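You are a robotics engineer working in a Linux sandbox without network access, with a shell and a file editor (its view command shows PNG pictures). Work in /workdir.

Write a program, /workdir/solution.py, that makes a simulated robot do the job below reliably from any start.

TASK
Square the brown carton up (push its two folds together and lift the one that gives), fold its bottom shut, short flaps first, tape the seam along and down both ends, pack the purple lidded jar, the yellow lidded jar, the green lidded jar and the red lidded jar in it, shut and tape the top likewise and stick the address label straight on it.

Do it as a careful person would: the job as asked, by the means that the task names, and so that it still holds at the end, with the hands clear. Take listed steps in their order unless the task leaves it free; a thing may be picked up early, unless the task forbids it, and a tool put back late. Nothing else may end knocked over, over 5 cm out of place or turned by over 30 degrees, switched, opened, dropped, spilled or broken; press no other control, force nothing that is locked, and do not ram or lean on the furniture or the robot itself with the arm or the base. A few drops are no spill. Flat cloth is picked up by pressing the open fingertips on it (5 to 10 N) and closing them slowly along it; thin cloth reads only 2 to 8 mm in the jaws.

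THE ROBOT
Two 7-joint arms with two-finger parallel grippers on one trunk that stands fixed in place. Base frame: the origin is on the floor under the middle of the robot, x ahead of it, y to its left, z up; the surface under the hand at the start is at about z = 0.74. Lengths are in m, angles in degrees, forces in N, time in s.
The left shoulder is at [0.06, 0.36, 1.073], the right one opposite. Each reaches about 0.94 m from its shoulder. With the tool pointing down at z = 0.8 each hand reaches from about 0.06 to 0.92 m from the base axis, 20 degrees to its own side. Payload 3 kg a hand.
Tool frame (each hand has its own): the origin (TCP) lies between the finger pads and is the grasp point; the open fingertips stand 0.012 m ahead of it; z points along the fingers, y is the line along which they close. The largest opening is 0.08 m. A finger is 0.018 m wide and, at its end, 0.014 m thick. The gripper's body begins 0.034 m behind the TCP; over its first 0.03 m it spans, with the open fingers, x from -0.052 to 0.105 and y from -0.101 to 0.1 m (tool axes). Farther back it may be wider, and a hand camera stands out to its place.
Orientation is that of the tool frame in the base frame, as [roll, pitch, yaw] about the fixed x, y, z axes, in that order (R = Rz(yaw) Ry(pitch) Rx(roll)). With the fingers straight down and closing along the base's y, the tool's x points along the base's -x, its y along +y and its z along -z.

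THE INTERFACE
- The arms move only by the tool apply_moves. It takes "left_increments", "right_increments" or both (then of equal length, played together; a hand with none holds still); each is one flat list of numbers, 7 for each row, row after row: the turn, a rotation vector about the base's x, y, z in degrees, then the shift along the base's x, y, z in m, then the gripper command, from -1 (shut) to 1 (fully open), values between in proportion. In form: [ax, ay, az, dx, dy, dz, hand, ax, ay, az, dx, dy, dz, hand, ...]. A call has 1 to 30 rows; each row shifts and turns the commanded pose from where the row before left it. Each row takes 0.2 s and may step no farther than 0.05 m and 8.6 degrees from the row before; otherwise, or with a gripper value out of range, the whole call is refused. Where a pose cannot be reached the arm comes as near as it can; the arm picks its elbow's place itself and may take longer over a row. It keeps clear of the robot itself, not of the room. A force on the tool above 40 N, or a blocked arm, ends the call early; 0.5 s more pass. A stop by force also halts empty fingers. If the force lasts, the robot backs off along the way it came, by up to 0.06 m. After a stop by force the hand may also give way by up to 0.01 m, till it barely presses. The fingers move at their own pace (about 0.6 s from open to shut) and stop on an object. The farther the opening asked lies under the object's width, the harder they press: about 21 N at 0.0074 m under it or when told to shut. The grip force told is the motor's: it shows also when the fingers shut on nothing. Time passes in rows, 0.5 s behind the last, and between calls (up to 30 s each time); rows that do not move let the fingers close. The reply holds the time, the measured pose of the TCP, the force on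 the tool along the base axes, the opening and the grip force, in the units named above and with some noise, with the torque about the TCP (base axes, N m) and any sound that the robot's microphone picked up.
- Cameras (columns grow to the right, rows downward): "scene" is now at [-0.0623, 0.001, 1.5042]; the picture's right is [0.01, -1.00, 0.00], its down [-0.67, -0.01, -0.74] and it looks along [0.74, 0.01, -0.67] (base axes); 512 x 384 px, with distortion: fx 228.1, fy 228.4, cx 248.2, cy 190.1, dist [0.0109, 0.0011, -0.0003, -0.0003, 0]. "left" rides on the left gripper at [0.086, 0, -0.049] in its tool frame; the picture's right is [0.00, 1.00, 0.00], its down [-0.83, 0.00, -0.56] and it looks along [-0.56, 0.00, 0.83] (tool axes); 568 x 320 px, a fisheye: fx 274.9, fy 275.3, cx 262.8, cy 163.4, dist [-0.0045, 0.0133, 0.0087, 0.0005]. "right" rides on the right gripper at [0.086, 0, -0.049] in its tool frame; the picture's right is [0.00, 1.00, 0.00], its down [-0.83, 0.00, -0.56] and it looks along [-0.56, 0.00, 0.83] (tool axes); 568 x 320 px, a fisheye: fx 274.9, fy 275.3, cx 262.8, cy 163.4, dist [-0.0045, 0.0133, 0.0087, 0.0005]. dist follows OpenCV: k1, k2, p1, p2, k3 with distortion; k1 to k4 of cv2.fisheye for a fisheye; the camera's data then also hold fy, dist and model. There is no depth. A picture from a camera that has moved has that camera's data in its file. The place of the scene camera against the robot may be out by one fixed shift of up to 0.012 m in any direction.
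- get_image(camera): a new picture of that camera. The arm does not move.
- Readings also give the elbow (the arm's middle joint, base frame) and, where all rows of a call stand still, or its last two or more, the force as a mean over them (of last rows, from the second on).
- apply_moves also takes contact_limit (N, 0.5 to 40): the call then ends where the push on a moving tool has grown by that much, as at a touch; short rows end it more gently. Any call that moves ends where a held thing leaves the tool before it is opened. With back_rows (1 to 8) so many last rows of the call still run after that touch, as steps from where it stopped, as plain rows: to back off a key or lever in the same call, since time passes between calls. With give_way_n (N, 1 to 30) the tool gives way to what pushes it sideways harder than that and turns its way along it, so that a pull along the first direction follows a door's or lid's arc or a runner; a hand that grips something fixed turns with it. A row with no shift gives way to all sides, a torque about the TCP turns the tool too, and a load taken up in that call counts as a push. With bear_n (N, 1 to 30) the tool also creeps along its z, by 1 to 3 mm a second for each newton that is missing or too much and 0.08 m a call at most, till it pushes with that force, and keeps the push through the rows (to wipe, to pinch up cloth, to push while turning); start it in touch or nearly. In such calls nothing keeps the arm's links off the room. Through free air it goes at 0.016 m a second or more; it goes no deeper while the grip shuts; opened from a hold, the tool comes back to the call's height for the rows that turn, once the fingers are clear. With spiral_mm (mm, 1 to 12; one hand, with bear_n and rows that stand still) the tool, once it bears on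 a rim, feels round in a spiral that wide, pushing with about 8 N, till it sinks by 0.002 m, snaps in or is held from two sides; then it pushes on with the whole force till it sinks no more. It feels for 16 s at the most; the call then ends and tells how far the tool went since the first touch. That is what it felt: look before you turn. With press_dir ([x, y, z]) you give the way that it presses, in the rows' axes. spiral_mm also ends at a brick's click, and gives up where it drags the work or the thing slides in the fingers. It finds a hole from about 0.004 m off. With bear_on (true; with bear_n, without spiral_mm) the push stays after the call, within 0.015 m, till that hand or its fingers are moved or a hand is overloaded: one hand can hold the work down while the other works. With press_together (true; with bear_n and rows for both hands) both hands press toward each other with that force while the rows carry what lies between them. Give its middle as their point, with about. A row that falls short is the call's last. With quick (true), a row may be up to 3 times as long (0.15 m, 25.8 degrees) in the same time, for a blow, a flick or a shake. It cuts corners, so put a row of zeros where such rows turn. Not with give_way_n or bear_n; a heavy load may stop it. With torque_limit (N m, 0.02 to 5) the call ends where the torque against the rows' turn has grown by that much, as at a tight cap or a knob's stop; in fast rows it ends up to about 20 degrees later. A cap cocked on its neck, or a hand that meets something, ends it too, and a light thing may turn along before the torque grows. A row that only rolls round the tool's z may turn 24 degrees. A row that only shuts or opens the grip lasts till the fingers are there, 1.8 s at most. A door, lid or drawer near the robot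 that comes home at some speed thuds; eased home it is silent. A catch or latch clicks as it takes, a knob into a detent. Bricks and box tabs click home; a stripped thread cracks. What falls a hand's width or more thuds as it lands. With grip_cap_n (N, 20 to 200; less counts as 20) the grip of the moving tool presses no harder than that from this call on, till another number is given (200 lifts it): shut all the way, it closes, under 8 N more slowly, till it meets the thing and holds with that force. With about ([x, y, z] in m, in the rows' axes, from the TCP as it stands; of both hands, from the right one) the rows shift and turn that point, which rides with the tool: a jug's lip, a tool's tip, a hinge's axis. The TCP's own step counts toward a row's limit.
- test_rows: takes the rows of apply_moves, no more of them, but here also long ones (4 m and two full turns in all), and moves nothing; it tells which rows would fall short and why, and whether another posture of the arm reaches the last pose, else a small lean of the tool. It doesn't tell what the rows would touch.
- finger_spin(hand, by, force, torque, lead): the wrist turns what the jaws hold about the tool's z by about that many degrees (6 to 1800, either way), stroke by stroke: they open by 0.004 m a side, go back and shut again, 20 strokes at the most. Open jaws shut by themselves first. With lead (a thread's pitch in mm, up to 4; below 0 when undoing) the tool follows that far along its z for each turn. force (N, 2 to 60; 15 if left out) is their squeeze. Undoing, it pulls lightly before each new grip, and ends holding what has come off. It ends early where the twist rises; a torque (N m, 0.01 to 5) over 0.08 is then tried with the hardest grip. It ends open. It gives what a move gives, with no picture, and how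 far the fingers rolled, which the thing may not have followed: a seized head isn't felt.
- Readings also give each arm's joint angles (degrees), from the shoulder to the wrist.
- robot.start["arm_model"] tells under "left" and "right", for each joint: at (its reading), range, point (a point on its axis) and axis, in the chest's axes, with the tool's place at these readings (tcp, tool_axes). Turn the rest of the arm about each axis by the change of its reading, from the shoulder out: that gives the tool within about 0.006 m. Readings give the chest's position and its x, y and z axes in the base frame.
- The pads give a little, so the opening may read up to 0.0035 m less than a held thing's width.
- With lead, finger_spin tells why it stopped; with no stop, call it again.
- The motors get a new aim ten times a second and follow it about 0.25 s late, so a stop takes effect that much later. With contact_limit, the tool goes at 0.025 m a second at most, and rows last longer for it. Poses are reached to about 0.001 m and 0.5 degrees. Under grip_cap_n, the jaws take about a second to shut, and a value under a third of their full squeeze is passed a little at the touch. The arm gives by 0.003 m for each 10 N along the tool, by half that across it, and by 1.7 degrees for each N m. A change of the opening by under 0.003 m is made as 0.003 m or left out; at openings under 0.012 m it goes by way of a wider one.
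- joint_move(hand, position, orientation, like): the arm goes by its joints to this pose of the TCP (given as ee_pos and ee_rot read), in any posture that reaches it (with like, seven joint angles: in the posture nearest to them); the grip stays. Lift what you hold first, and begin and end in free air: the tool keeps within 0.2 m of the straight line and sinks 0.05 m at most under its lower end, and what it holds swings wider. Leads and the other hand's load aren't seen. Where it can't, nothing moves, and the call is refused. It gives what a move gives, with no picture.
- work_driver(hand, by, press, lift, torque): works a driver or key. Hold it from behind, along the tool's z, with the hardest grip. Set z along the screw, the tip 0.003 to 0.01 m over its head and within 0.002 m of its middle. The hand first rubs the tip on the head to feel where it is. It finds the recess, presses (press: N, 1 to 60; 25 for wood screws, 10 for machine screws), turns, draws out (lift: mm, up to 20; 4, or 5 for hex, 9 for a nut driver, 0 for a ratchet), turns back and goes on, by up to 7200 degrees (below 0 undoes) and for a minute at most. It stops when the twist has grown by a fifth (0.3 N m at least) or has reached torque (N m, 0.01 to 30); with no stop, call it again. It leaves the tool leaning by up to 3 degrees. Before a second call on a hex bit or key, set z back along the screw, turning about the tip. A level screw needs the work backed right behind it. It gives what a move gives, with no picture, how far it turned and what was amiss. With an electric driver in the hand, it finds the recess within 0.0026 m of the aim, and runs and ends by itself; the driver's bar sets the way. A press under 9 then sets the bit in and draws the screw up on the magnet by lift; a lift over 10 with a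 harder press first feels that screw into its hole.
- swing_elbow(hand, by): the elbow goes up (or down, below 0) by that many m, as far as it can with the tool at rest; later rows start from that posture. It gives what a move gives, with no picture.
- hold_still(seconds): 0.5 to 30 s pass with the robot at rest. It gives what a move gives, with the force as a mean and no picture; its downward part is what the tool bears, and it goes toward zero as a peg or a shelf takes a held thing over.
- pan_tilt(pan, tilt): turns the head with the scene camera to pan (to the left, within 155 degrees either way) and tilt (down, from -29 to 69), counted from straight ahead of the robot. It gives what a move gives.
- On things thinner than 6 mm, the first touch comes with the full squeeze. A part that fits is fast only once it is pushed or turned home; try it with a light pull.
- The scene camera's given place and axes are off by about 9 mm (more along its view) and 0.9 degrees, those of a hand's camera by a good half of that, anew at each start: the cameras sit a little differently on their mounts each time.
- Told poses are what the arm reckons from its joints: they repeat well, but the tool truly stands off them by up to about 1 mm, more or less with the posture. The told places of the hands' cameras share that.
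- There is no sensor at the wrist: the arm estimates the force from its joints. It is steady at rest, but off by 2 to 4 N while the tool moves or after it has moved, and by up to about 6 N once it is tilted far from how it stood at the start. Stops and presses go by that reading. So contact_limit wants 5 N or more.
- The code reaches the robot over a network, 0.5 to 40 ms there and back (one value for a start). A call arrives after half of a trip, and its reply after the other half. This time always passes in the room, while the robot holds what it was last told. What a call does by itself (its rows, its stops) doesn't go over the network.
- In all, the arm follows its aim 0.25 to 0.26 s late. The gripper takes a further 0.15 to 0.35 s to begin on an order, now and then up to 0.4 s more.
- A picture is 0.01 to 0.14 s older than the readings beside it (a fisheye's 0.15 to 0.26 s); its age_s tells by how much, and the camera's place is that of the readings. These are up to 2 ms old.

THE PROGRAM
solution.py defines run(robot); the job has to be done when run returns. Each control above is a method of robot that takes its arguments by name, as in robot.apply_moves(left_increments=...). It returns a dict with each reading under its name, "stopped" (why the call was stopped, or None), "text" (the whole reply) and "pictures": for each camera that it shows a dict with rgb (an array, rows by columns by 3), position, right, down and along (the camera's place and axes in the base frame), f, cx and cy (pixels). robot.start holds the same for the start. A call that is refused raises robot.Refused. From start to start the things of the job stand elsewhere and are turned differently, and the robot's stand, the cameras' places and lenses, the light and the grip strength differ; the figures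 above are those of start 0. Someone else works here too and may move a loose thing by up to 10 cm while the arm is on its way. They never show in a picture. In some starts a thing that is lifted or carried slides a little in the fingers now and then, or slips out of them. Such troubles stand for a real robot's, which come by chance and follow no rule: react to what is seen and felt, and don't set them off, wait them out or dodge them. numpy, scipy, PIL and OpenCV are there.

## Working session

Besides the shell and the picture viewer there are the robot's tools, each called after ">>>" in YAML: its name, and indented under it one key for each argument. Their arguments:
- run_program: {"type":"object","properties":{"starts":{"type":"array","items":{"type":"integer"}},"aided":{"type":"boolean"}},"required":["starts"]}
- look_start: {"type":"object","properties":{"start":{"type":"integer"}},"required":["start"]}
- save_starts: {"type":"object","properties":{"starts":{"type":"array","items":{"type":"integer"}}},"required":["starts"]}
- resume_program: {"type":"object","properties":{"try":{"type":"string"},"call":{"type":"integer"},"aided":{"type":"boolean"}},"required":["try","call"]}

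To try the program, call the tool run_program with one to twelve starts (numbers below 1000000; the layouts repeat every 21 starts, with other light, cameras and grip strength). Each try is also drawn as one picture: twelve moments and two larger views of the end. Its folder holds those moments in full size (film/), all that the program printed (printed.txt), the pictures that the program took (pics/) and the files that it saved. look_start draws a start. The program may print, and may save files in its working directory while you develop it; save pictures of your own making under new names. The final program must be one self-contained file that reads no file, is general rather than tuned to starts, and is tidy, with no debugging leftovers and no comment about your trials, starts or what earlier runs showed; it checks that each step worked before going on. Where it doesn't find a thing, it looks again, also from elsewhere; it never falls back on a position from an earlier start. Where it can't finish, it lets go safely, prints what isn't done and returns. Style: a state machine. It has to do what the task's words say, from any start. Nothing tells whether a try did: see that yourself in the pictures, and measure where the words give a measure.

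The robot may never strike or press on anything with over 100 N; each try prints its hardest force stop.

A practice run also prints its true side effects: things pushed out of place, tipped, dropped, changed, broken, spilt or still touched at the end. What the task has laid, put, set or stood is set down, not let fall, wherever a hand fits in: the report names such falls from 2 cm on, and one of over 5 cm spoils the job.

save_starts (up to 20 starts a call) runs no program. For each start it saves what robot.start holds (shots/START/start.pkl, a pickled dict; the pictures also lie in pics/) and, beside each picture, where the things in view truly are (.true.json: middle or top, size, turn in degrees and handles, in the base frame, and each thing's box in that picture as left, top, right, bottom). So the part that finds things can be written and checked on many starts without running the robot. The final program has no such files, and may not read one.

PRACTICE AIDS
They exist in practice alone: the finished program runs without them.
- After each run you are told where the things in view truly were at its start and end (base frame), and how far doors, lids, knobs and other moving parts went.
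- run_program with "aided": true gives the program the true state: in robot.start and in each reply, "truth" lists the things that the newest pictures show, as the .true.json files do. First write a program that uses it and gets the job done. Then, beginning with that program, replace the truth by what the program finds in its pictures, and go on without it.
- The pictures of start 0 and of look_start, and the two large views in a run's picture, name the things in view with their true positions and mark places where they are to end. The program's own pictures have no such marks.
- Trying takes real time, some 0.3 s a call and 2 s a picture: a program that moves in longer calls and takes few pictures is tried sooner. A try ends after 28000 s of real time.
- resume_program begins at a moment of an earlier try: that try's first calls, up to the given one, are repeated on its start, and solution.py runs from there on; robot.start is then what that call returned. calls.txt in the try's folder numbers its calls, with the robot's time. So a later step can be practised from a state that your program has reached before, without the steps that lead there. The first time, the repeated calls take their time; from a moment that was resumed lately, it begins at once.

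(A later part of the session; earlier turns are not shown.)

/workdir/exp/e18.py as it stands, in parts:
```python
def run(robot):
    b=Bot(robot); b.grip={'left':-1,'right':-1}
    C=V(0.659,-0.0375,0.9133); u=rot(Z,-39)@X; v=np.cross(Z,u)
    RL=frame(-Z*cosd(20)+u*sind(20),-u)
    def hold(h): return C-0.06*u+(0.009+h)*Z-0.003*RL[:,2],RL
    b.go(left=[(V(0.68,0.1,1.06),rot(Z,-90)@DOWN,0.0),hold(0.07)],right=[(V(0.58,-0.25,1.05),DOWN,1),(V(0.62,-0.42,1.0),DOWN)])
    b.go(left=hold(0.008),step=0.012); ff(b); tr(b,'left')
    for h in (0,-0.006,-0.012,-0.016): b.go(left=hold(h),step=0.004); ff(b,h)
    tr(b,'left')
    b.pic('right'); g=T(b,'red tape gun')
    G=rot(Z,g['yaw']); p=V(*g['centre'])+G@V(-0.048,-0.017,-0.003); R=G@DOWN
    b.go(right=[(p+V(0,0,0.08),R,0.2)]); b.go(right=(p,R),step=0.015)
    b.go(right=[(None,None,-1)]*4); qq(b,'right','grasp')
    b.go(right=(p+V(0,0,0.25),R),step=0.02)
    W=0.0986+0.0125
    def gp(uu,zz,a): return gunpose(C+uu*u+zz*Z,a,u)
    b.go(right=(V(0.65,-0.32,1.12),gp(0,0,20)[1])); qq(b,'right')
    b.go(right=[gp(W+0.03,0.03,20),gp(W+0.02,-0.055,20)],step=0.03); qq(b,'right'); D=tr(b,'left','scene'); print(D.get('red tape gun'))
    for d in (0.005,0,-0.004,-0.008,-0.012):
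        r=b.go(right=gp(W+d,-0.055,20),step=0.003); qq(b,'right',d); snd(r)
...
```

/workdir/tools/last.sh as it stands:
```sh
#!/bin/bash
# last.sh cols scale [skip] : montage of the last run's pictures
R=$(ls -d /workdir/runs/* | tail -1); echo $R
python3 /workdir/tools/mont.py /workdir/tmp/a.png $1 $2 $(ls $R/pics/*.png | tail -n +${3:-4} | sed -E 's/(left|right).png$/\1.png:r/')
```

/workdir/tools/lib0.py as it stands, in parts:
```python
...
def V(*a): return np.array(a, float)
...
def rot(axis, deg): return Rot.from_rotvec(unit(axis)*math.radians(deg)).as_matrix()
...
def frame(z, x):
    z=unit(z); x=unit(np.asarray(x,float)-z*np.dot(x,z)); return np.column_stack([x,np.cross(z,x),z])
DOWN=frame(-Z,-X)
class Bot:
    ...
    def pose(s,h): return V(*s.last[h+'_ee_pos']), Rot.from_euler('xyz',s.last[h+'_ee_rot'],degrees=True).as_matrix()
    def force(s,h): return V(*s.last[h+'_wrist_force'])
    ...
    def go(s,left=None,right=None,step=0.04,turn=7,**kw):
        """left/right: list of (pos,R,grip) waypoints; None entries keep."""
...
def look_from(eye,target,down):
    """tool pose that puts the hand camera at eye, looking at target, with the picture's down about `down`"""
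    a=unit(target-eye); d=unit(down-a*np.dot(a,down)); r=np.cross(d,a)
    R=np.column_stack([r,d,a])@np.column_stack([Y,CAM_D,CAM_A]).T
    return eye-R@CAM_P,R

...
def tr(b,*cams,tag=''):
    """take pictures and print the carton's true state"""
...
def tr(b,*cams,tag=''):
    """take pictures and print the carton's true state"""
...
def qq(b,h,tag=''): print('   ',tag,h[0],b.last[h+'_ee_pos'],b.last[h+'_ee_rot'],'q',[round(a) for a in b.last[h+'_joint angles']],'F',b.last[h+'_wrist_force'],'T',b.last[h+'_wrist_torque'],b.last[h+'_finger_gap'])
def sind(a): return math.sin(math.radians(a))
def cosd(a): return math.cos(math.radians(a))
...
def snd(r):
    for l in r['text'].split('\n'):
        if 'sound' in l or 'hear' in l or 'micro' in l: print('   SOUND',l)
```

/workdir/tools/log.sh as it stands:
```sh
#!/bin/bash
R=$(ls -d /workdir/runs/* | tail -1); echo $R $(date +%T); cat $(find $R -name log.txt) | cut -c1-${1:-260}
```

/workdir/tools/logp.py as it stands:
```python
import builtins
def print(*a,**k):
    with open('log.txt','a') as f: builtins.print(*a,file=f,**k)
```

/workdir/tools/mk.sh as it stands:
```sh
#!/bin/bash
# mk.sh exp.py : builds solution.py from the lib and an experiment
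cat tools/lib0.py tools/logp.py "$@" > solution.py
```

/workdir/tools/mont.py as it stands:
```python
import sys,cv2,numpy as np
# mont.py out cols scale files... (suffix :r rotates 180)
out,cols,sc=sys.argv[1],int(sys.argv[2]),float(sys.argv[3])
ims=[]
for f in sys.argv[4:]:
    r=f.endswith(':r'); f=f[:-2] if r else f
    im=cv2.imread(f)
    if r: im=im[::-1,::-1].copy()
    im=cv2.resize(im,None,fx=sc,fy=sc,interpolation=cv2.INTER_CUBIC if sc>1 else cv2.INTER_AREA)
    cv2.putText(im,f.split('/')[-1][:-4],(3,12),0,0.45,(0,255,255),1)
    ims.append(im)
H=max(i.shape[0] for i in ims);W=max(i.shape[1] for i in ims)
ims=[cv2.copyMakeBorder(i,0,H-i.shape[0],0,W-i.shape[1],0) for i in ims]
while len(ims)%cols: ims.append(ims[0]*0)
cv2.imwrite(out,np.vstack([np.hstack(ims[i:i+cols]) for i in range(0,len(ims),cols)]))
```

```bash
cd /workdir; tools/log.sh 330; tools/last.sh 3 0.9 1
```

```text
/workdir/runs/024_start19 21:58:01
    l [0.6121, 0.0015, 0.9369] F[2.3, -0.7, 7.6] g0.0398 | r [0.6194, -0.4182, 0.9995] F[-1.0, 0.3, -0.3] g0.08
[] t=198.4 c=[0.612, -0.092, 0.862] yaw=-39.0 tilt=90 in=[0.657, -0.036, 0.906] kbf=80 kw=92 fbf=81 ftf=2 lbf=89 ltf=0 lw=88 rbf=89 rw=88
   0 l [0.6123, 0.0013, 0.9297] F[0.2, 2.1, 7.0] g0.0393 | r [0.6193, -0.4182, 0.9996] F[-1.0, 0.2, -0.3] g0.08
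   -0.006 l [0.6123, 0.0013, 0.9279] F[1.2, 0.2, 14.5] g0.0391 | r [0.6198, -0.4182, 0.9999] F[-1.3, 0.2, -0.7] g0.08
   -0.012 l [0.6123, 0.0014, 0.9278] F[-1.5, 2.2, 23.3] g0.0391 | r [0.6196, -0.4181, 1.0] F[-1.3, 0.1, -0.5] g0.08
   -0.016 l [0.6123, 0.0014, 0.9277] F[-4.1, 5.4, 30.4] g0.0391 | r [0.6195, -0.4182, 1.0004] F[-1.3, 0.2, -0.7] g0.08
[] t=201.9 c=[0.612, -0.092, 0.861] yaw=-39.0 tilt=90 in=[0.657, -0.036, 0.906] kbf=90 kw=92 fbf=90 ftf=1 lbf=90 ltf=0 lw=88 rbf=90 rw=88
/workdir/runs/024_start19
```

View /workdir/tmp/a.png

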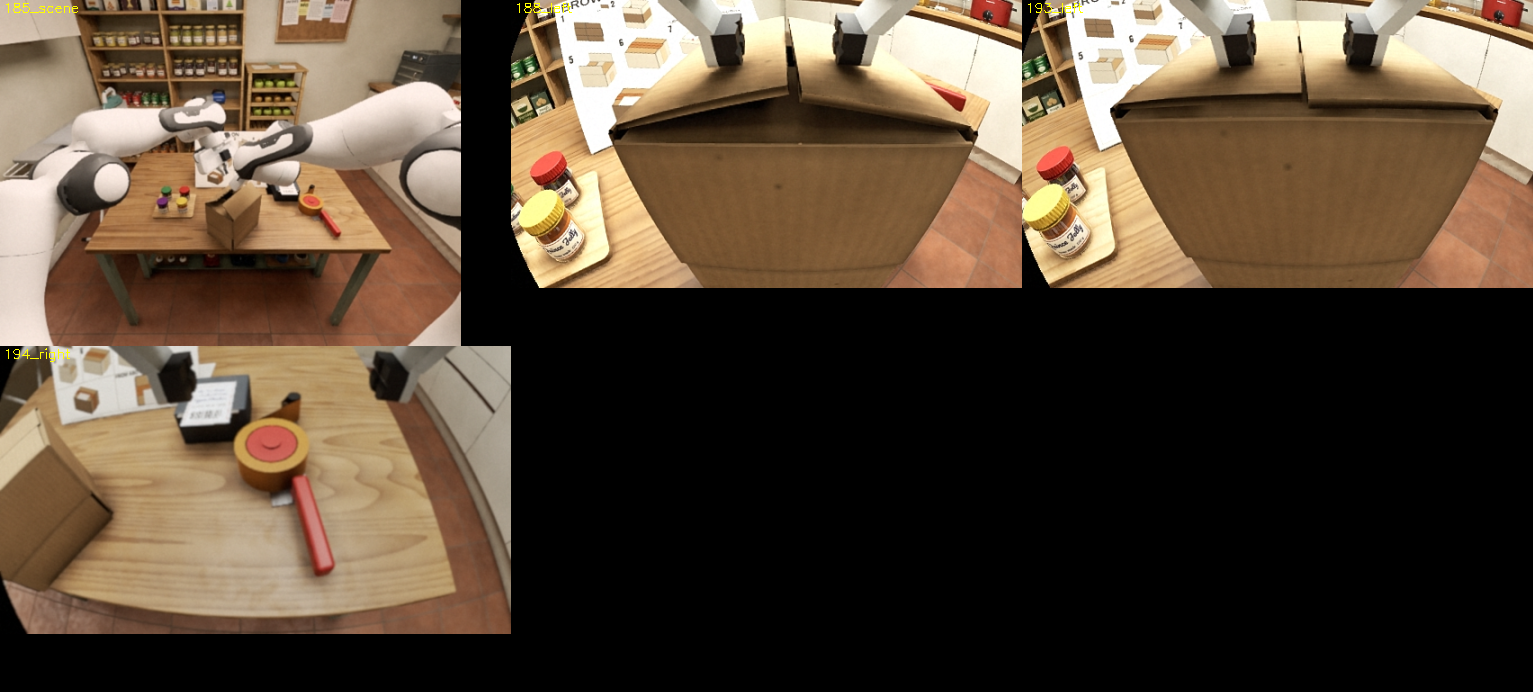

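```bash
cd /workdir; python3 - <<'E'
s=open('exp/e18.py').read()
a=s.index("    b.go(left=[(V(0.68"); z=s.index("    b.go(right=[(p+V(0,0,0.08)")
s=s[:a]+"    b.grip={'left':0.0,'right':1}; b.cmd['left']=hold(-0.014); b.cmd['left']=b.pose('left')\n    p=V(0.7001,-0.45,0.766); R=rot(Z,10)@DOWN\n"+s[z:]
open('exp/e18.py','w').write(s)
E
tools/mk.sh exp/e18.py; tail -1 runs/024_start19/calls.txt
```

```text
167 201.9 s get_image
```

>>> resume_program:
  try: "runs/024_start19"
  call: 167
  aided: true

```text
start 19: the program ran to its end; ended at 236 s after 31 calls; force stops 0; side effects: jam carton back bottom is still touched; jam carton front bottom is still touched; tape gun is still touched; picture: runs/025_start19/film.png
truly, at the start (base frame, m): brown carton middle [0.75, 0.02, 0.742], turned -90.0 degrees; purple lidded jar middle [0.762, 0.29, 0.782], turned -98.0 degrees; brown carton inside top [0.705, 0.02, 0.813], turned -90.0 degrees; yellow lidded jar middle [0.762, 0.2, 0.782], turned -80.0 degrees; green lidded jar middle [0.848, 0.29, 0.782], turned -85.0 degrees; red lidded jar middle [0.848, 0.2, 0.782], turned -102.0 degrees; address label middle [0.859, -0.31, 0.815], turned -90.0 degrees; brown carton back bottom flap middle [0.664, -0.12, 0.751], turned to 0.0 degrees (shut 90.0, open 0.0); brown carton back wall middle [0.75, -0.12, 0.751], turned to 178.0 degrees (shut 90.0, open 0.0); brown carton front bottom flap middle [0.664, 0.02, 0.742], turned to 0.0 degrees (shut 90.0, open 0.0); brown carton left bottom flap middle [0.668, 0.045, 0.748], turned to 0.0 degrees (shut 90.0, open 0.0); parcel board middle [0.805, 0.245, 0.745], turned -90.0 degrees
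truly, at the end (base frame, m): brown carton middle [0.613, -0.092, 0.861], turned -39.0 degrees; purple lidded jar middle [0.762, 0.29, 0.782], turned -98.0 degrees; brown carton inside top [0.658, -0.036, 0.906], turned -39.0 degrees; yellow lidded jar middle [0.762, 0.2, 0.782], turned -80.0 degrees; green lidded jar middle [0.848, 0.29, 0.782], turned -85.0 degrees; red lidded jar middle [0.848, 0.2, 0.782], turned -102.0 degrees; address label middle [0.859, -0.31, 0.815], turned -90.0 degrees; brown carton left bottom flap middle [0.611, 0.0, 0.908], turned to 90.0 degrees (shut 90.0, open 0.0); brown carton front bottom flap middle [0.635, -0.064, 0.912], turned to 90.3 degrees (shut 90.0, open 0.0); brown carton back bottom flap middle [0.684, -0.011, 0.912], turned to 90.3 degrees (shut 90.0, open 0.0); brown carton left wall middle [0.584, 0.024, 0.861], turned to 88.0 degrees (shut 90.0, open 0.0); red tape gun middle [0.748, -0.097, 1.067], turned 4.0 degrees; brown carton back wall middle [0.707, 0.017, 0.861], turned to 92.0 degrees (shut 90.0, open 0.0); brown carton right bottom flap middle [0.708, -0.075, 0.908], turned to 90.0 degrees (shut 90.0, open 0.0); brown carton left top flap middle [0.584, 0.024, 0.779], turned to 0.0 degrees (shut 90.0, open 0.0); brown carton front top flap middle [0.613, -0.091, 0.775], turned to 0.9 degrees (shut 90.0, open 0.0)
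truly, parts that move: brown carton back bottom flap turns from 90 (shut) to 0 (open) degrees: 0 at the start, 0 to 90.3 on the way, 90.3 at the end; brown carton back wall turns from 90 (shut) to 0 (open) degrees: 178 at the start, 92 to 178 on the way, 92 at the end; brown carton front bottom flap turns from 90 (shut) to 0 (open) degrees: 0 at the start, 0 to 90.3 on the way, 90.3 at the end; brown carton left bottom flap turns from 90 (shut) to 0 (open) degrees: 0 at the start, 0 to 90 on the way, 90 at the end; brown carton right bottom flap turns from 90 (shut) to 0 (open) degrees: 88.3 at the start, 88.3 to 90 on the way, 90 at the end; brown carton left wall turns from 90 (shut) to 0 (open) degrees: 88 at the start, 88 to 88 on the way, 88 at the end; brown carton back top flap turns from 90 (shut) to 0 (open) degrees: 1.5 at the start, 1.5 to 1.6 on the way, 1.6 at the end; brown carton front top flap turns from 90 (shut) to 0 (open) degrees: 1.5 at the start, 0.9 to 1.5 on the way, 0.9 at the end
```

```bash
cd /workdir; tools/log.sh 330; tools/last.sh 3 0.9 2
```

```text
/workdir/runs/025_start19 22:00:15
    grasp r [0.7008, -0.4505, 0.765] [-179.7, 0.2, -170.0] q [-7, 44, -1, 103, 1, 33, -18] F [-1.2, 0.5, -0.9] T [-0.04, -0.09, 0.04] 0.0221
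     r [0.6509, -0.3215, 1.1176] [-90.1, -70.2, -38.7] q [-18, 1, 6, 132, 109, 71, 63] F [-2.4, -3.2, -8.9] T [0.56, -0.3, 0.02] 0.0221
     r [0.8348, -0.1813, 1.0227] [-90.3, -69.9, -38.5] q [-5, 38, 13, 92, 117, 53, 58] F [-1.7, -2.8, -8.2] T [0.61, -0.2, 0.05] 0.0221
[] t=218.8 c=[0.613, -0.092, 0.861] yaw=-39.0 tilt=90 in=[0.658, -0.036, 0.906] kbf=90 kw=92 fbf=90 lbf=90 ltf=0 lw=88 rbf=90 rw=88
{'name': 'red tape gun', 'centre': [0.842, -0.173, 0.973], 'size': [0.307, 0.125, 0.058], 'yaw': 100.0, 'tilt': 106, 'foot_top_z': [0.806, 1.14], 'handles': [[0.837, -0.202, 1.063]]}
    0.005 r [0.824, -0.1719, 1.0226] [-90.5, -69.9, -38.2] q [-5, 37, 14, 95, 118, 53, 57] F [-1.6, -3.0, -8.7] T [0.67, -0.34, 0.04] 0.0221
    0 r [0.8198, -0.1689, 1.0225] [-90.5, -69.9, -38.3] q [-5, 36, 14, 96, 119, 53, 56] F [-1.5, -3.2, -9.0] T [0.73, -0.23, 0.04] 0.0221
    -0.004 r [0.8176, -0.1671, 1.0223] [-89.8, -70.7, -39.3] q [-5, 36, 14, 96, 120, 53, 54] F [0.5, -5.8, -8.8] T [0.4, -0.58, 0.01] 0.0221
    -0.008 r [0.8148, -0.1658, 1.0233] [-89.8, -71.3, -39.5] q [-5, 35, 14, 97, 120, 53, 54] F [1.2, -6.5, -9.0] T [0.26, -0.85, -0.13] 0.0221
    -0.012 r [0.8121, -0.1638, 1.0236] [-89.8, -71.4, -39.5] q [-5, 35, 14, 98, 121, 53, 53] F [1.8, -7.0, -8.2] T [0.16, -0.87, -0.07] 0.0223
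[] t=224.0 c=[0.613, -0.092, 0.861] yaw=-39.0 tilt=90 in=[0.658, -0.036, 0.906] kbf=90 kw=92 fbf=90 lbf=90 ltf=0 lw=88 rbf=90 rw=88
    -0.04 r [0.8119, -0.1634, 1.0374] [-90.3, -71.2, -39.0] q [-5, 33, 15, 98, 120, 52, 54] F [0.0, -6.8, -9.2] T [0.19, -0.74, -0.19] 0.0223
    -0.02 r [0.8119, -0.1633, 1.0575] [-90.1, -71.2, -39.2] q [-5, 32, 15, 98, 120, 51, 56] F [0.2, -7.2, -9.6] T [0.14, -0.84, -0.21] 0.0223
    -0.004 r [0.8117, -0.164, 1.0733] [-90.2, -71.1, -39.0] q [-5, 30, 15, 98, 119, 50, 58] F [1.5, -7.0, -9.0] T [0.04, -0.85, -0.11] 0.0223
[] t=227.8 c=[0.613, -0.092, 0.861] yaw=-39.0 tilt=90 in=[0.658, -0.036, 0.906] kbf=90 kw=92 fbf=90 lbf=90 ltf=0 lw=88 rbf=90 rw=88
    30 r [0.8007, -0.1544, 1.0868] [-89.7, -75.8, -39.3] q [-4, 28, 15, 100, 120, 50, 53] F [0.7, -5.4, -8.3] T [0.54, -0.74, -0.21] 0.0223
    60 r [0.7881, -0.1437, 1.0959] [-88.5, -80.6, -40.4] q [-4, 25, 16, 102, 121, 50, 48] F [0.0, -5.3, -7.8] T [0.66, -0.66, -0.22] 0.0223
    90 r [0.7746, -0.1315, 1.1035] [-89.8, -85.4, -39.0] q [-3, 23, 16, 104, 123, 49, 43] F [-0.5, -4.5, -7.6] T [0.71, -0.5, -0.06] 0.0223
    0.08 r [0.762, -0.1233, 1.1066] [-85.2, -86.7, -44.2] q [-2, 21, 16, 107, 125, 48, 40] F [2.3, -9.3, -1.8] T [0.19, -1.17, -0.16] 0.0232
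[] t=232.9 c=[0.613, -0.092, 0.861] yaw=-39.0 tilt=90 in=[0.658, -0.036, 0.906] kbf=90 kw=92 fbf=90 lbf=90 ltf=0 lw=88 rbf=90 rw=88
    0.05 r [0.7382, -0.1038, 1.1076] [-80.6, -87.1, -48.8] q [-2, 18, 17, 111, 129, 48, 36] F [2.2, -7.6, 0.5] T [0.19, -1.23, -0.31] 0.0266
[] t=234.2 c=[0.613, -0.092, 0.861] yaw=-39.0 tilt=90 in=[0.658, -0.036, 0.906] kbf=90 kw=92 fbf=90 lbf=90 ltf=0 lw=88 rbf=90 rw=88
    0.02 r [0.7155, -0.0861, 1.1068] [-77.1, -87.6, -52.4] q [-1, 15, 18, 114, 132, 48, 33] F [3.3, -9.1, -2.5] T [0.09, -1.64, -0.24] 0.0303
[] t=235.6 c=[0.613, -0.092, 0.861] yaw=-39.0 tilt=90 in=[0.658, -0.036, 0.906] kbf=90 kw=92 fbf=90 lbf=90 ltf=0 lw=88 rbf=90 rw=88
[] t=235.6 c=[0.613, -0.092, 0.861] yaw=-39.0 tilt=90 in=[0.658, -0.036, 0.906] kbf=90 kw=92 fbf=90 lbf=90 ltf=0 lw=88 rbf=90 rw=88
['brown carton', 'purple lidded jar', 'brown carton inside', 'yellow lidded jar', 'green lidded jar', 'red lidded jar', 'address label', 'brown carton left bottom flap', 'brown carton front bottom flap', 'brown carton back bottom flap', 'brown carton left wall', 'red tape gun', 'brown carton back wall', 'brown carton right botto
time: 235.6
left_ee_pos: [0.6128, 0.0017, 0.9275]
left_ee_rot: [179.9, 20.6, 140.8]
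left_wrist_force: [-3.5, 4.9, 30.0]
left_wrist_torque: [0.01, 0.34, 0.0]
left_finger_gap: 0.0393
left_gripper_force: 0.0
left_joint angles: [28.8, 22.4, 4.1, 118.1, 2.3, 19.1, -8.8]
left_elbow: [0.2291, 0.2598, 1.3338]
right_ee_pos: [0.7155, -0.0861, 1.1068]
right_ee_rot: [-77.1, -87.6, -52.4]
right_wrist_force: [3.3, -9.1, -2.5]
right_wrist_torque: [0.09, -1.64, -0.24]
right_finger_gap: 0.0303
right_gripper_force: 30.0
right_joint angles: [-0.6, 15.3, 18.5, 114.5, 132.4, 47.7, 33.3]
right_elbow: [0.2191, -0.3359, 1.357]
right joints allow a turn about the tool's z of: [80.0, -250.0]
chest position: [-0.0007, 0.0, 1.0732]
chest axes: [[1.0, 0.0, 0.0007], [0.0, 1.0, 0.0], [-0.0007, 0.0, 1.0]]
head pan, tilt: [0.8, 33.2]
/workdir/runs/025_start19
```

View /workdir/tmp/a.png

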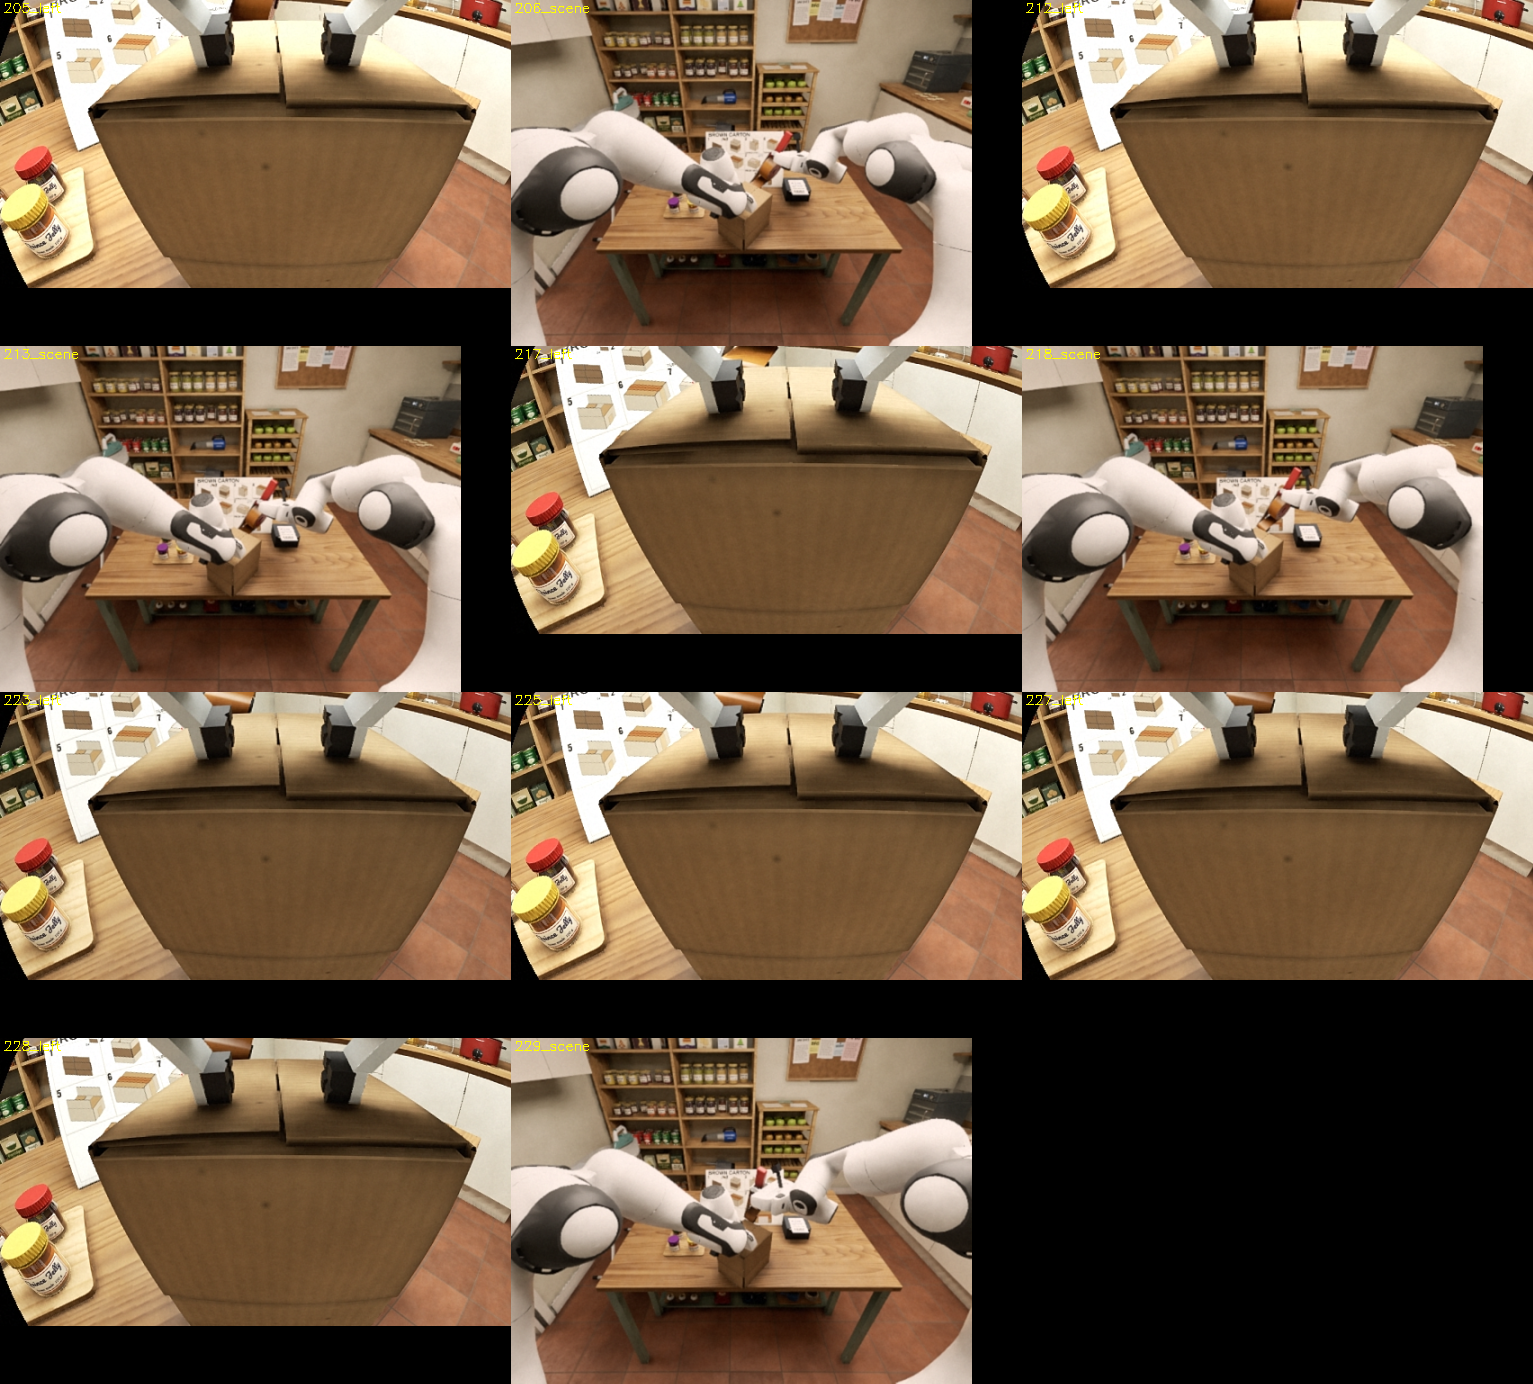

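```bash
cd /workdir; cat > exp/e19.py <<'E'
def run(robot):
    b=Bot(robot); b.grip={'left':0,'right':-1}
    C=V(0.659,-0.0375,0.9133); u=rot(Z,-39)@X; v=np.cross(Z,u)
    def see(eye,tg,dn,tag):
        b.go(left=look_from(eye,tg,dn)); b.go(left=[(None,)]); qq(b,'left'); qq(b,'right'); tr(b,'left',tag=tag)
    b.go(left=(b.cmd['left'][0]+0.1*Z-0.05*u,))
    b.go(left=(V(0.65,0.15,1.08),DOWN))
    see(C+0.02*u+0.2*v+0.08*Z,C+0.08*u+0.05*Z,Z,'side')
    see(C+0.16*u+0.2*v+0.03*Z,C+0.1*u,Z,'far')
    r=b.go(right=(b.cmd['right'][0]+0.04*u+0.04*Z,),step=0.01); snd(r)
    see(C+0.16*u+0.2*v+0.03*Z,C+0.1*u,Z,'far')
E
tools/mk.sh exp/e19.py; tail -1 runs/025_start19/calls.txt
```

```text
198 235.6 s get_image
```

>>> resume_program:
  try: "runs/025_start19"
  call: 198
  aided: true

```text
start 19: the program ran to its end; ended at 250 s after 12 calls; force stops 0; side effects: tape gun is still touched; picture: runs/026_start19/film.png
truly, at the start (base frame, m): brown carton middle [0.75, 0.02, 0.742], turned -90.0 degrees; purple lidded jar middle [0.762, 0.29, 0.782], turned -98.0 degrees; brown carton inside top [0.705, 0.02, 0.813], turned -90.0 degrees; yellow lidded jar middle [0.762, 0.2, 0.782], turned -80.0 degrees; green lidded jar middle [0.848, 0.29, 0.782], turned -85.0 degrees; red lidded jar middle [0.848, 0.2, 0.782], turned -102.0 degrees; address label middle [0.859, -0.31, 0.815], turned -90.0 degrees; brown carton back bottom flap middle [0.664, -0.12, 0.751], turned to 0.0 degrees (shut 90.0, open 0.0); brown carton back wall middle [0.75, -0.12, 0.751], turned to 178.0 degrees (shut 90.0, open 0.0); brown carton front bottom flap middle [0.664, 0.02, 0.742], turned to 0.0 degrees (shut 90.0, open 0.0); brown carton left bottom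 flap middle [0.668, 0.045, 0.748], turned to 0.0 degrees (shut 90.0, open 0.0); parcel board middle [0.805, 0.245, 0.745], turned -90.0 degrees
truly, at the end (base frame, m): purple lidded jar middle [0.762, 0.29, 0.782], turned -98.0 degrees; yellow lidded jar middle [0.762, 0.2, 0.782], turned -80.0 degrees; green lidded jar middle [0.848, 0.29, 0.782], turned -85.0 degrees; red lidded jar middle [0.848, 0.2, 0.782], turned -102.0 degrees; address label middle [0.859, -0.31, 0.815], turned -90.0 degrees; red tape gun middle [0.761, -0.106, 1.089], turned 68.0 degrees; parcel leaflet middle [1.05, -0.05, 0.873], turned -90.0 degrees; parcel board middle [0.805, 0.245, 0.745], turned -90.0 degrees; label feeder middle [0.885, -0.31, 0.777], turned -90.0 degrees
truly, parts that move: brown carton back bottom flap turns from 90 (shut) to 0 (open) degrees: 0 at the start, 0 to 90.3 on the way, 90.3 at the end; brown carton back wall turns from 90 (shut) to 0 (open) degrees: 178 at the start, 92 to 178 on the way, 92 at the end; brown carton front bottom flap turns from 90 (shut) to 0 (open) degrees: 0 at the start, 0 to 90.3 on the way, 90.3 at the end; brown carton left bottom flap turns from 90 (shut) to 0 (open) degrees: 0 at the start, 0 to 90 on the way, 90 at the end; brown carton left wall turns from 90 (shut) to 0 (open) degrees: 88 at the start, 88 to 88 on the way, 88 at the end; brown carton right bottom flap turns from 90 (shut) to 0 (open) degrees: 90 at the start, 90 to 90 on the way, 90 at the end; brown carton left top flap turns from 90 (shut) to 0 (open) degrees: 0 at the start, 0 to 0 on the way, 0 at the end; brown carton right wall turns from 90 (shut) to 0 (open) degrees: 88 at the start, 88 to 88 on the way, 88 at the end
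```

```bash
cd /workdir; tools/log.sh 230; tools/last.sh 2 1.3 2
```

```text
/workdir/runs/026_start19 22:02:41
     l [0.7624, 0.0167, 1.006] [-179.6, 47.1, 67.9] q [5, 57, 21, 49, 30, 81, -101] F [1.0, -0.9, -1.0] T [0.01, 0.02, -0.01] 0.04
     r [0.714, -0.0827, 1.1024] [-91.4, -84.9, -37.4] q [-1, 16, 19, 115, 131, 48, 36] F [-2.8, -3.8, -9.0] T [0.59, -0.22, 0.12] 0.0221
[side] t=244.0 c=[0.288, 0.226, 0.145] yaw=164.0 tilt=180 in=[0.275, 0.183, 0.074] 
off left 0.0835 ['left hand out of reach, approached as far as the arm can: row 1 (row 1: the arm is stretched; short by 0.011 m and 3.0 degrees)']
     l [0.7676, 0.0111, 1.0006] [-179.8, 46.9, 64.5] q [9, 69, 22, 29, 26, 90, -99] F [0.2, -1.5, 0.2] T [0.12, 0.06, -0.01] 0.04
     r [0.7139, -0.0826, 1.1024] [-91.4, -84.9, -37.3] q [-1, 16, 19, 115, 131, 48, 36] F [-1.5, -4.2, -9.8] T [0.66, -0.18, 0.23] 0.0221
[far] t=245.7 c=[0.288, 0.226, 0.145] yaw=164.0 tilt=180 in=[0.275, 0.183, 0.074] 
off left 0.0836 ['left hand out of reach, approached as far as the arm can: row 1 (row 1: the arm is stretched; short by 0.017 m and 6.0 degrees)']
     l [0.7676, 0.0112, 1.0006] [-179.8, 46.9, 64.5] q [9, 69, 22, 29, 26, 90, -98] F [0.1, -1.4, 0.1] T [0.17, 0.08, 0.0] 0.04
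     r [0.7443, -0.1075, 1.1431] [-91.4, -84.9, -37.3] q [-2, 16, 18, 109, 125, 46, 44] F [-2.9, -3.6, -9.4] T [0.77, -0.25, -0.07] 0.0221
[far] t=249.6 c=[0.288, 0.226, 0.145] yaw=164.0 tilt=180 in=[0.275, 0.183, 0.074] 
/workdir/runs/026_start19
```

View /workdir/tmp/a.png

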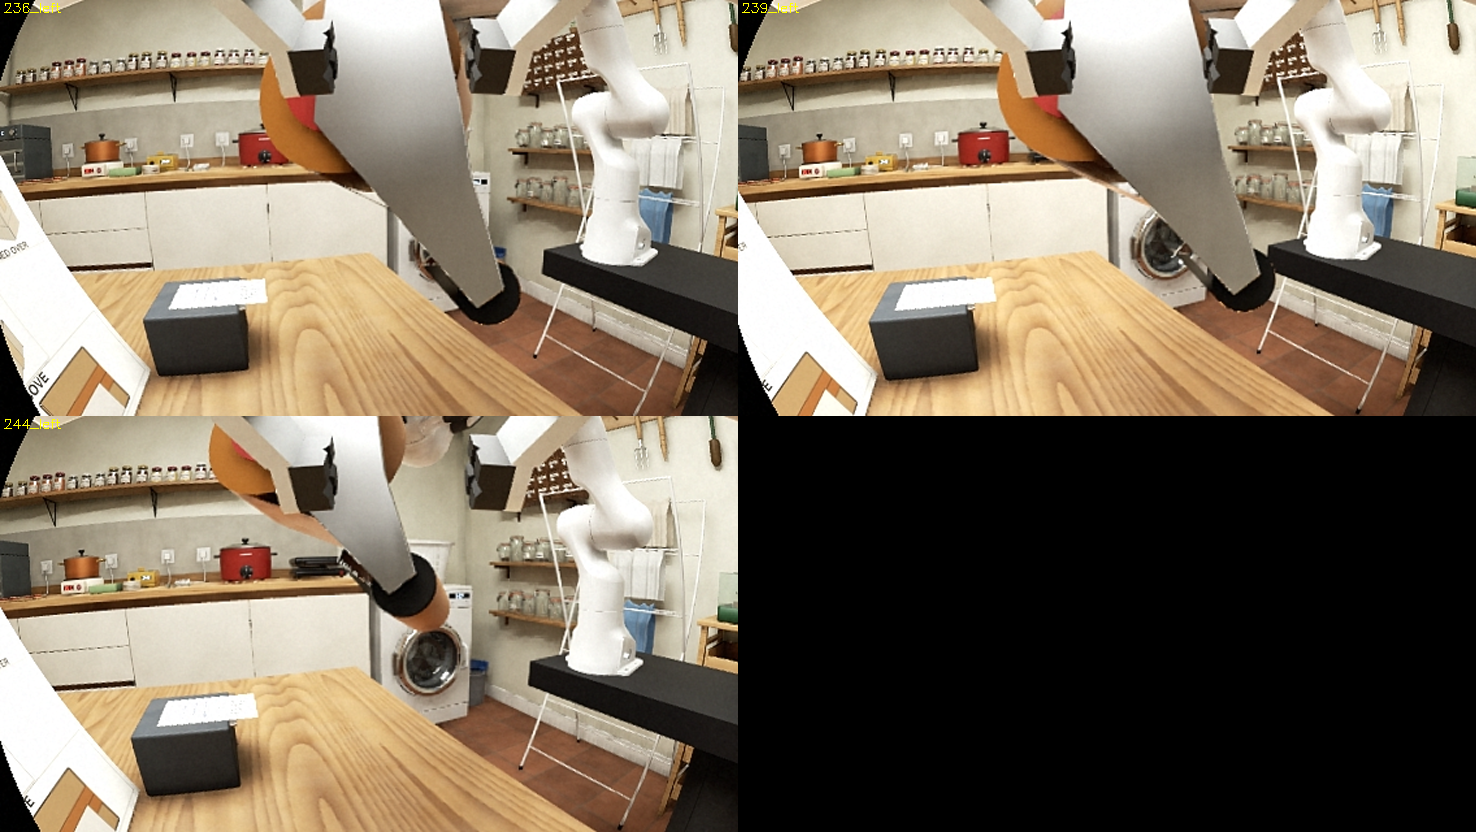

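```bash
cd /workdir
cat >> tools/lib0.py <<'E'
TAU=16; GRIP=V(-0.048,-0.017,-0.003); GROL=V(0.141,-0.050,0)
def gunpose(roller,a,u):
    Rg=frame(-np.cross(Z,u),-(Z*cosd(a)+u*sind(a))); return roller+Rg@(GRIP-GROL),Rg@rot(Y,-TAU)@DOWN
def gq(b,u,tag=''):
    f=b.force('right'); t=V(*b.last['right_wrist_torque']); v=np.cross(Z,u)
    print(f"   {tag} Fu {f@u:.1f} Fv {f@v:.1f} Fz {f[2]:.1f} Tu {t@u:.2f} Tv {t@v:.2f} gap {b.last['right_finger_gap']} err {np.round((b.pose('right')[0]-b.cmd['right'][0])@np.column_stack([u,v,Z])*1000,1)} q7 {b.last['right_joint angles'][6]}")
E
cat > exp/e20.py <<'E'
def run(robot):
    b=Bot(robot); b.grip={'left':0.0,'right':1}
    C=V(0.6595,-0.037,0.9133); u=rot(Z,-39)@X; v=np.cross(Z,u)
    p=V(0.7001,-0.45,0.766); R=rot(Z,10)@rot(Y,-TAU)@DOWN
    b.go(right=[(p+V(0,0,0.08),R,0.2)]); b.go(right=(p,R),step=0.015); qq(b,'right','pre')
    b.go(right=[(None,None,-1)]*4); qq(b,'right','grasp')
    b.go(right=(p+V(0,0,0.25),R),step=0.02)
    W=0.0986+0.0125
    def gp(uu,zz,a): return gunpose(C+uu*u+zz*Z,a,u)
    b.go(right=(V(0.65,-0.32,1.12),gp(0,0,30)[1])); qq(b,'right')
    A=45
    b.go(right=[gp(W+0.03,0.03,A),gp(W+0.012,-0.05,A)],step=0.03); qq(b,'right'); D=tr(b,'left','scene'); print(D.get('red tape gun'))
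    for d in (0.005,0,-0.004,-0.008):
        r=b.go(right=gp(W+d,-0.05,A),step=0.003); gq(b,u,d); snd(r)
    for z in (-0.04,-0.02,-0.004):
        r=b.go(right=gp(W-0.008,z,A),step=0.005); gq(b,u,z); snd(r)
    for uu,z,a in ((W-0.009,0.006,42),(W-0.012,0.014,38),(0.088,0.014,30),(0.088,0.010,25),(0.088,0.007,25),(0.07,0.007,25),(0.05,0.007,25),(0.02,0.007,25)):
        r=b.go(right=gp(uu,z,a),step=0.005); gq(b,u,(uu,z)); snd(r)
    D=tr(b,'left','scene'); print(D.get('red tape gun'))
    for uu,z,a in ((0.02,0.02,25),(0.02,0.04,25),(0.04,0.06,25)):
        r=b.go(right=gp(uu,z,a),step=0.005); gq(b,u,(uu,z)); snd(r); tr(b,'left')
    b.go(left=(b.cmd['left'][0]+0.05*Z,),step=0.01); tr(b,'left')
    b.go(left=(b.cmd['left'][0]+0.05*Z-0.04*u,)); tr(b,'left','scene')
E
tools/mk.sh exp/e20.py
```

```text
(no output)
```

>>> resume_program:
  try: "runs/024_start19"
  call: 167
  aided: true

```text
start 19: the program ran to its end; ended at 246 s after 36 calls; force stops 0; side effects: tape gun is still touched; picture: runs/027_start19/film.png
truly, at the start (base frame, m): brown carton middle [0.75, 0.02, 0.742], turned -90.0 degrees; purple lidded jar middle [0.762, 0.29, 0.782], turned -98.0 degrees; brown carton inside top [0.705, 0.02, 0.813], turned -90.0 degrees; yellow lidded jar middle [0.762, 0.2, 0.782], turned -80.0 degrees; green lidded jar middle [0.848, 0.29, 0.782], turned -85.0 degrees; red lidded jar middle [0.848, 0.2, 0.782], turned -102.0 degrees; address label middle [0.859, -0.31, 0.815], turned -90.0 degrees; brown carton back bottom flap middle [0.664, -0.12, 0.751], turned to 0.0 degrees (shut 90.0, open 0.0); brown carton back wall middle [0.75, -0.12, 0.751], turned to 178.0 degrees (shut 90.0, open 0.0); brown carton front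 bottom flap middle [0.664, 0.02, 0.742], turned to 0.0 degrees (shut 90.0, open 0.0); brown carton left bottom flap middle [0.668, 0.045, 0.748], turned to 0.0 degrees (shut 90.0, open 0.0); parcel board middle [0.805, 0.245, 0.745], turned -90.0 degrees
truly, at the end (base frame, m): brown carton middle [0.613, -0.092, 0.861], turned -39.0 degrees; purple lidded jar middle [0.762, 0.29, 0.782], turned -98.0 degrees; brown carton inside top [0.658, -0.036, 0.906], turned -39.0 degrees; yellow lidded jar middle [0.762, 0.2, 0.782], turned -80.0 degrees; green lidded jar middle [0.848, 0.29, 0.782], turned -85.0 degrees; red lidded jar middle [0.848, 0.2, 0.782], turned -102.0 degrees; address label middle [0.859, -0.31, 0.815], turned -90.0 degrees; red tape gun middle [0.772, -0.129, 1.079], turned 141.0 degrees; brown carton left bottom flap middle [0.611, 0.0, 0.908], turned to 90.0 degrees (shut 90.0, open 0.0); brown carton front bottom flap middle [0.635, -0.064, 0.912], turned to 90.3 degrees (shut 90.0, open 0.0); brown carton back bottom flap middle [0.684, -0.011, 0.912], turned to 90.3 degrees (shut 90.0, open 0.0); brown carton left wall middle [0.584, 0.023, 0.861], turned to 88.0 degrees (shut 90.0, open 0.0); brown carton right bottom flap middle [0.708, -0.075, 0.908], turned to 90.0 degrees (shut 90.0, open 0.0); brown carton back wall middle [0.706, 0.017, 0.861], turned to 92.0 degrees (shut 90.0, open 0.0); brown carton left top flap middle [0.584, 0.023, 0.779], turned to 0.0 degrees (shut 90.0, open 0.0); brown carton right wall middle [0.735, -0.098, 0.861], turned to 88.0 degrees (shut 90.0, open 0.0)
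truly, parts that move: brown carton back bottom flap turns from 90 (shut) to 0 (open) degrees: 0 at the start, 0 to 90.3 on the way, 90.3 at the end; brown carton back wall turns from 90 (shut) to 0 (open) degrees: 178 at the start, 92 to 178 on the way, 92 at the end; brown carton front bottom flap turns from 90 (shut) to 0 (open) degrees: 0 at the start, 0 to 90.4 on the way, 90.3 at the end; brown carton left bottom flap turns from 90 (shut) to 0 (open) degrees: 0 at the start, 0 to 90 on the way, 90 at the end; brown carton left wall turns from 90 (shut) to 0 (open) degrees: 88 at the start, 88 to 88 on the way, 88 at the end; brown carton right bottom flap turns from 90 (shut) to 0 (open) degrees: 90 at the start, 90 to 90 on the way, 90 at the end; brown carton left top flap turns from 90 (shut) to 0 (open) degrees: 0 at the start, 0 to 0 on the way, 0 at the end; brown carton right wall turns from 90 (shut) to 0 (open) degrees: 88 at the start, 88 to 88 on the way, 88 at the end
```

```bash
cd /workdir; tools/log.sh 200; tools/last.sh 3 0.9 4
```

```text
/workdir/runs/027_start19 22:05:26
    pre r [0.7002, -0.4509, 0.7655] [-179.6, 15.9, -169.9] q [-12, 42, 5, 113, 9, 10, -28] F [-0.8, -0.4, -0.4] T [0.02, -0.06, -0.04] 0.048
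    grasp r [0.7001, -0.4506, 0.7652] [-179.7, 15.9, -169.9] q [-13, 42, 5, 113, 9, 10, -28] F [-1.0, 0.4, -0.7] T [0.01, -0.14, -0.04] 0.0221
     r [0.6496, -0.3211, 1.1197] [-116.0, -56.5, -8.3] q [-16, 1, 4, 127, 90, 66, 86] F [-4.0, -2.2, -8.7] T [0.75, -0.48, -0.35] 0.0221
     r [0.8792, -0.2115, 0.9739] [-105.2, -43.0, -17.0] q [-6, 52, 10, 72, 90, 56, 103] F [-3.4, -2.9, -8.3] T [0.58, -0.28, -0.16] 0.0221
[] t=219.5 c=[0.613, -0.092, 0.861] yaw=-39.0 tilt=90 in=[0.658, -0.036, 0.906] kbf=90 kw=92 fbf=90 lbf=90 ltf=0 lw=88 rbf=90 rw=88
{'name': 'red tape gun', 'centre': [0.86, -0.2, 0.928], 'size': [0.307, 0.125, 0.058], 'yaw': 141.0, 'tilt': 90, 'foot_top_z': [0.775, 1.081], 'handles': [[0.902, -0.234, 1.007]]}
   0.005 Fu -0.7 Fv -3.5 Fz -8.4 Tu 0.79 Tv 0.11 gap 0.0221 err [ 0.6 -0.5  0.6] q7 102.3
   0 Fu 0.1 Fv -3.3 Fz -8.6 Tu 0.78 Tv 0.18 gap 0.0221 err [ 0.9 -0.8 -0.3] q7 101.7
   -0.004 Fu 4.4 Fv -3.7 Fz -8.9 Tu 0.82 Tv -0.20 gap 0.0221 err [ 2.7 -1.   0.8] q7 100.5
   SOUND heard: rip
   -0.008 Fu 8.1 Fv -4.3 Fz -7.9 Tu 0.76 Tv -0.45 gap 0.0221 err [ 4.4 -2.   1.3] q7 99.6
   -0.04 Fu 5.4 Fv -4.5 Fz -9.6 Tu 0.76 Tv -0.49 gap 0.0223 err [ 3.2 -2.   0.3] q7 100.4
   -0.02 Fu 4.8 Fv -3.8 Fz -9.4 Tu 0.84 Tv -0.45 gap 0.0223 err [ 3.2 -2.   0.9] q7 102.1
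   SOUND heard: rip
   -0.004 Fu 5.1 Fv -4.1 Fz -10.0 Tu 0.81 Tv -0.48 gap 0.0223 err [ 3.2 -1.5 -0.3] q7 103.5
   SOUND heard: rip
   (0.1021, 0.006) Fu 4.2 Fv -3.7 Fz -6.8 Tu 0.87 Tv 0.00 gap 0.0221 err [ 1.9 -1.6  1.7] q7 102.7
   SOUND heard: rip
   (0.0991, 0.014) Fu -0.4 Fv -3.4 Fz -9.4 Tu 0.84 Tv 0.14 gap 0.0221 err [ 0.4 -0.2 -0.6] q7 99.5
   (0.088, 0.014) Fu -0.1 Fv -4.0 Fz -9.6 Tu 0.90 Tv 0.20 gap 0.0221 err [-0.2 -0.4 -0.5] q7 91.0
   (0.088, 0.01) Fu 0.5 Fv -3.6 Fz -4.6 Tu 0.80 Tv 0.68 gap 0.0221 err [-0.1 -0.5  0.6] q7 86.2
   (0.088, 0.007) Fu 0.6 Fv -2.8 Fz -1.3 Tu 0.65 Tv 0.94 gap 0.0221 err [ 0.4 -0.3  1.9] q7 86.6
   (0.07, 0.007) Fu 1.7 Fv -3.9 Fz -2.2 Tu 0.88 Tv 1.06 gap 0.0221 err [ 0.3 -0.5  2. ] q7 84.8
   SOUND heard: rip
   (0.05, 0.007) Fu 2.1 Fv -3.4 Fz -1.0 Tu 0.76 Tv 0.97 gap 0.0221 err [ 0.2 -0.6  1.9] q7 83.0
   SOUND heard: rip
   (0.02, 0.007) Fu 0.8 Fv -4.0 Fz -1.6 Tu 0.96 Tv 0.82 gap 0.0221 err [ 0.3 -0.8  1.7] q7 80.4
   SOUND heard: rip
[] t=238.2 c=[0.613, -0.092, 0.861] yaw=-39.0 tilt=90 in=[0.658, -0.036, 0.906] kbf=90 kw=92 fbf=90 lbf=90 ltf=0 lw=88 rbf=90 rw=88
{'name': 'red tape gun', 'centre': [0.755, -0.116, 1.029], 'size': [0.307, 0.125, 0.058], 'yaw': 141.0, 'tilt': 90, 'foot_top_z': [0.864, 1.194], 'handles': [[0.776, -0.133, 1.12]]}
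   (0.02, 0.02) Fu 0.3 Fv -3.7 Fz -8.9 Tu 0.73 Tv 0.09 gap 0.0221 err [-0.3 -0.4 -0.5] q7 80.6
[] t=239.4 c=[0.613, -0.092, 0.861] yaw=-39.0 tilt=90 in=[0.658, -0.036, 0.906] kbf=90 kw=92 fbf=90 lbf=90 ltf=0 lw=88 rbf=90 rw=88
   (0.02, 0.04) Fu 0.2 Fv -2.8 Fz -10.0 Tu 0.93 Tv 0.15 gap 0.0221 err [-0.3 -1.1 -0.9] q7 83.3
[] t=240.7 c=[0.613, -0.092, 0.861] yaw=-39.0 tilt=90 in=[0.658, -0.036, 0.906] kbf=90 kw=92 fbf=90 lbf=90 ltf=0 lw=88 rbf=90 rw=88
   (0.04, 0.06) Fu -0.5 Fv -2.9 Fz -8.6 Tu 0.69 Tv 0.03 gap 0.0221 err [-0.3 -0.9 -0.6] q7 87.6
[] t=242.4 c=[0.613, -0.092, 0.861] yaw=-39.0 tilt=90 in=[0.658, -0.036, 0.906] kbf=90 kw=92 fbf=90 lbf=90 ltf=0 lw=88 rbf=90 rw=88
[] t=244.7 c=[0.613, -0.092, 0.861] yaw=-39.0 tilt=90 in=[0.658, -0.036, 0.906] kbf=90 kw=92 fbf=90 lbf=90 ltf=0 lw=88 rbf=90 rw=88
[] t=245.7 c=[0.613, -0.092, 0.861] yaw=-39.0 tilt=90 in=[0.658, -0.036, 0.906] kbf=90 kw=92 fbf=90 lbf=90 ltf=0 lw=88 rbf=90 rw=88
/workdir/runs/027_start19
```

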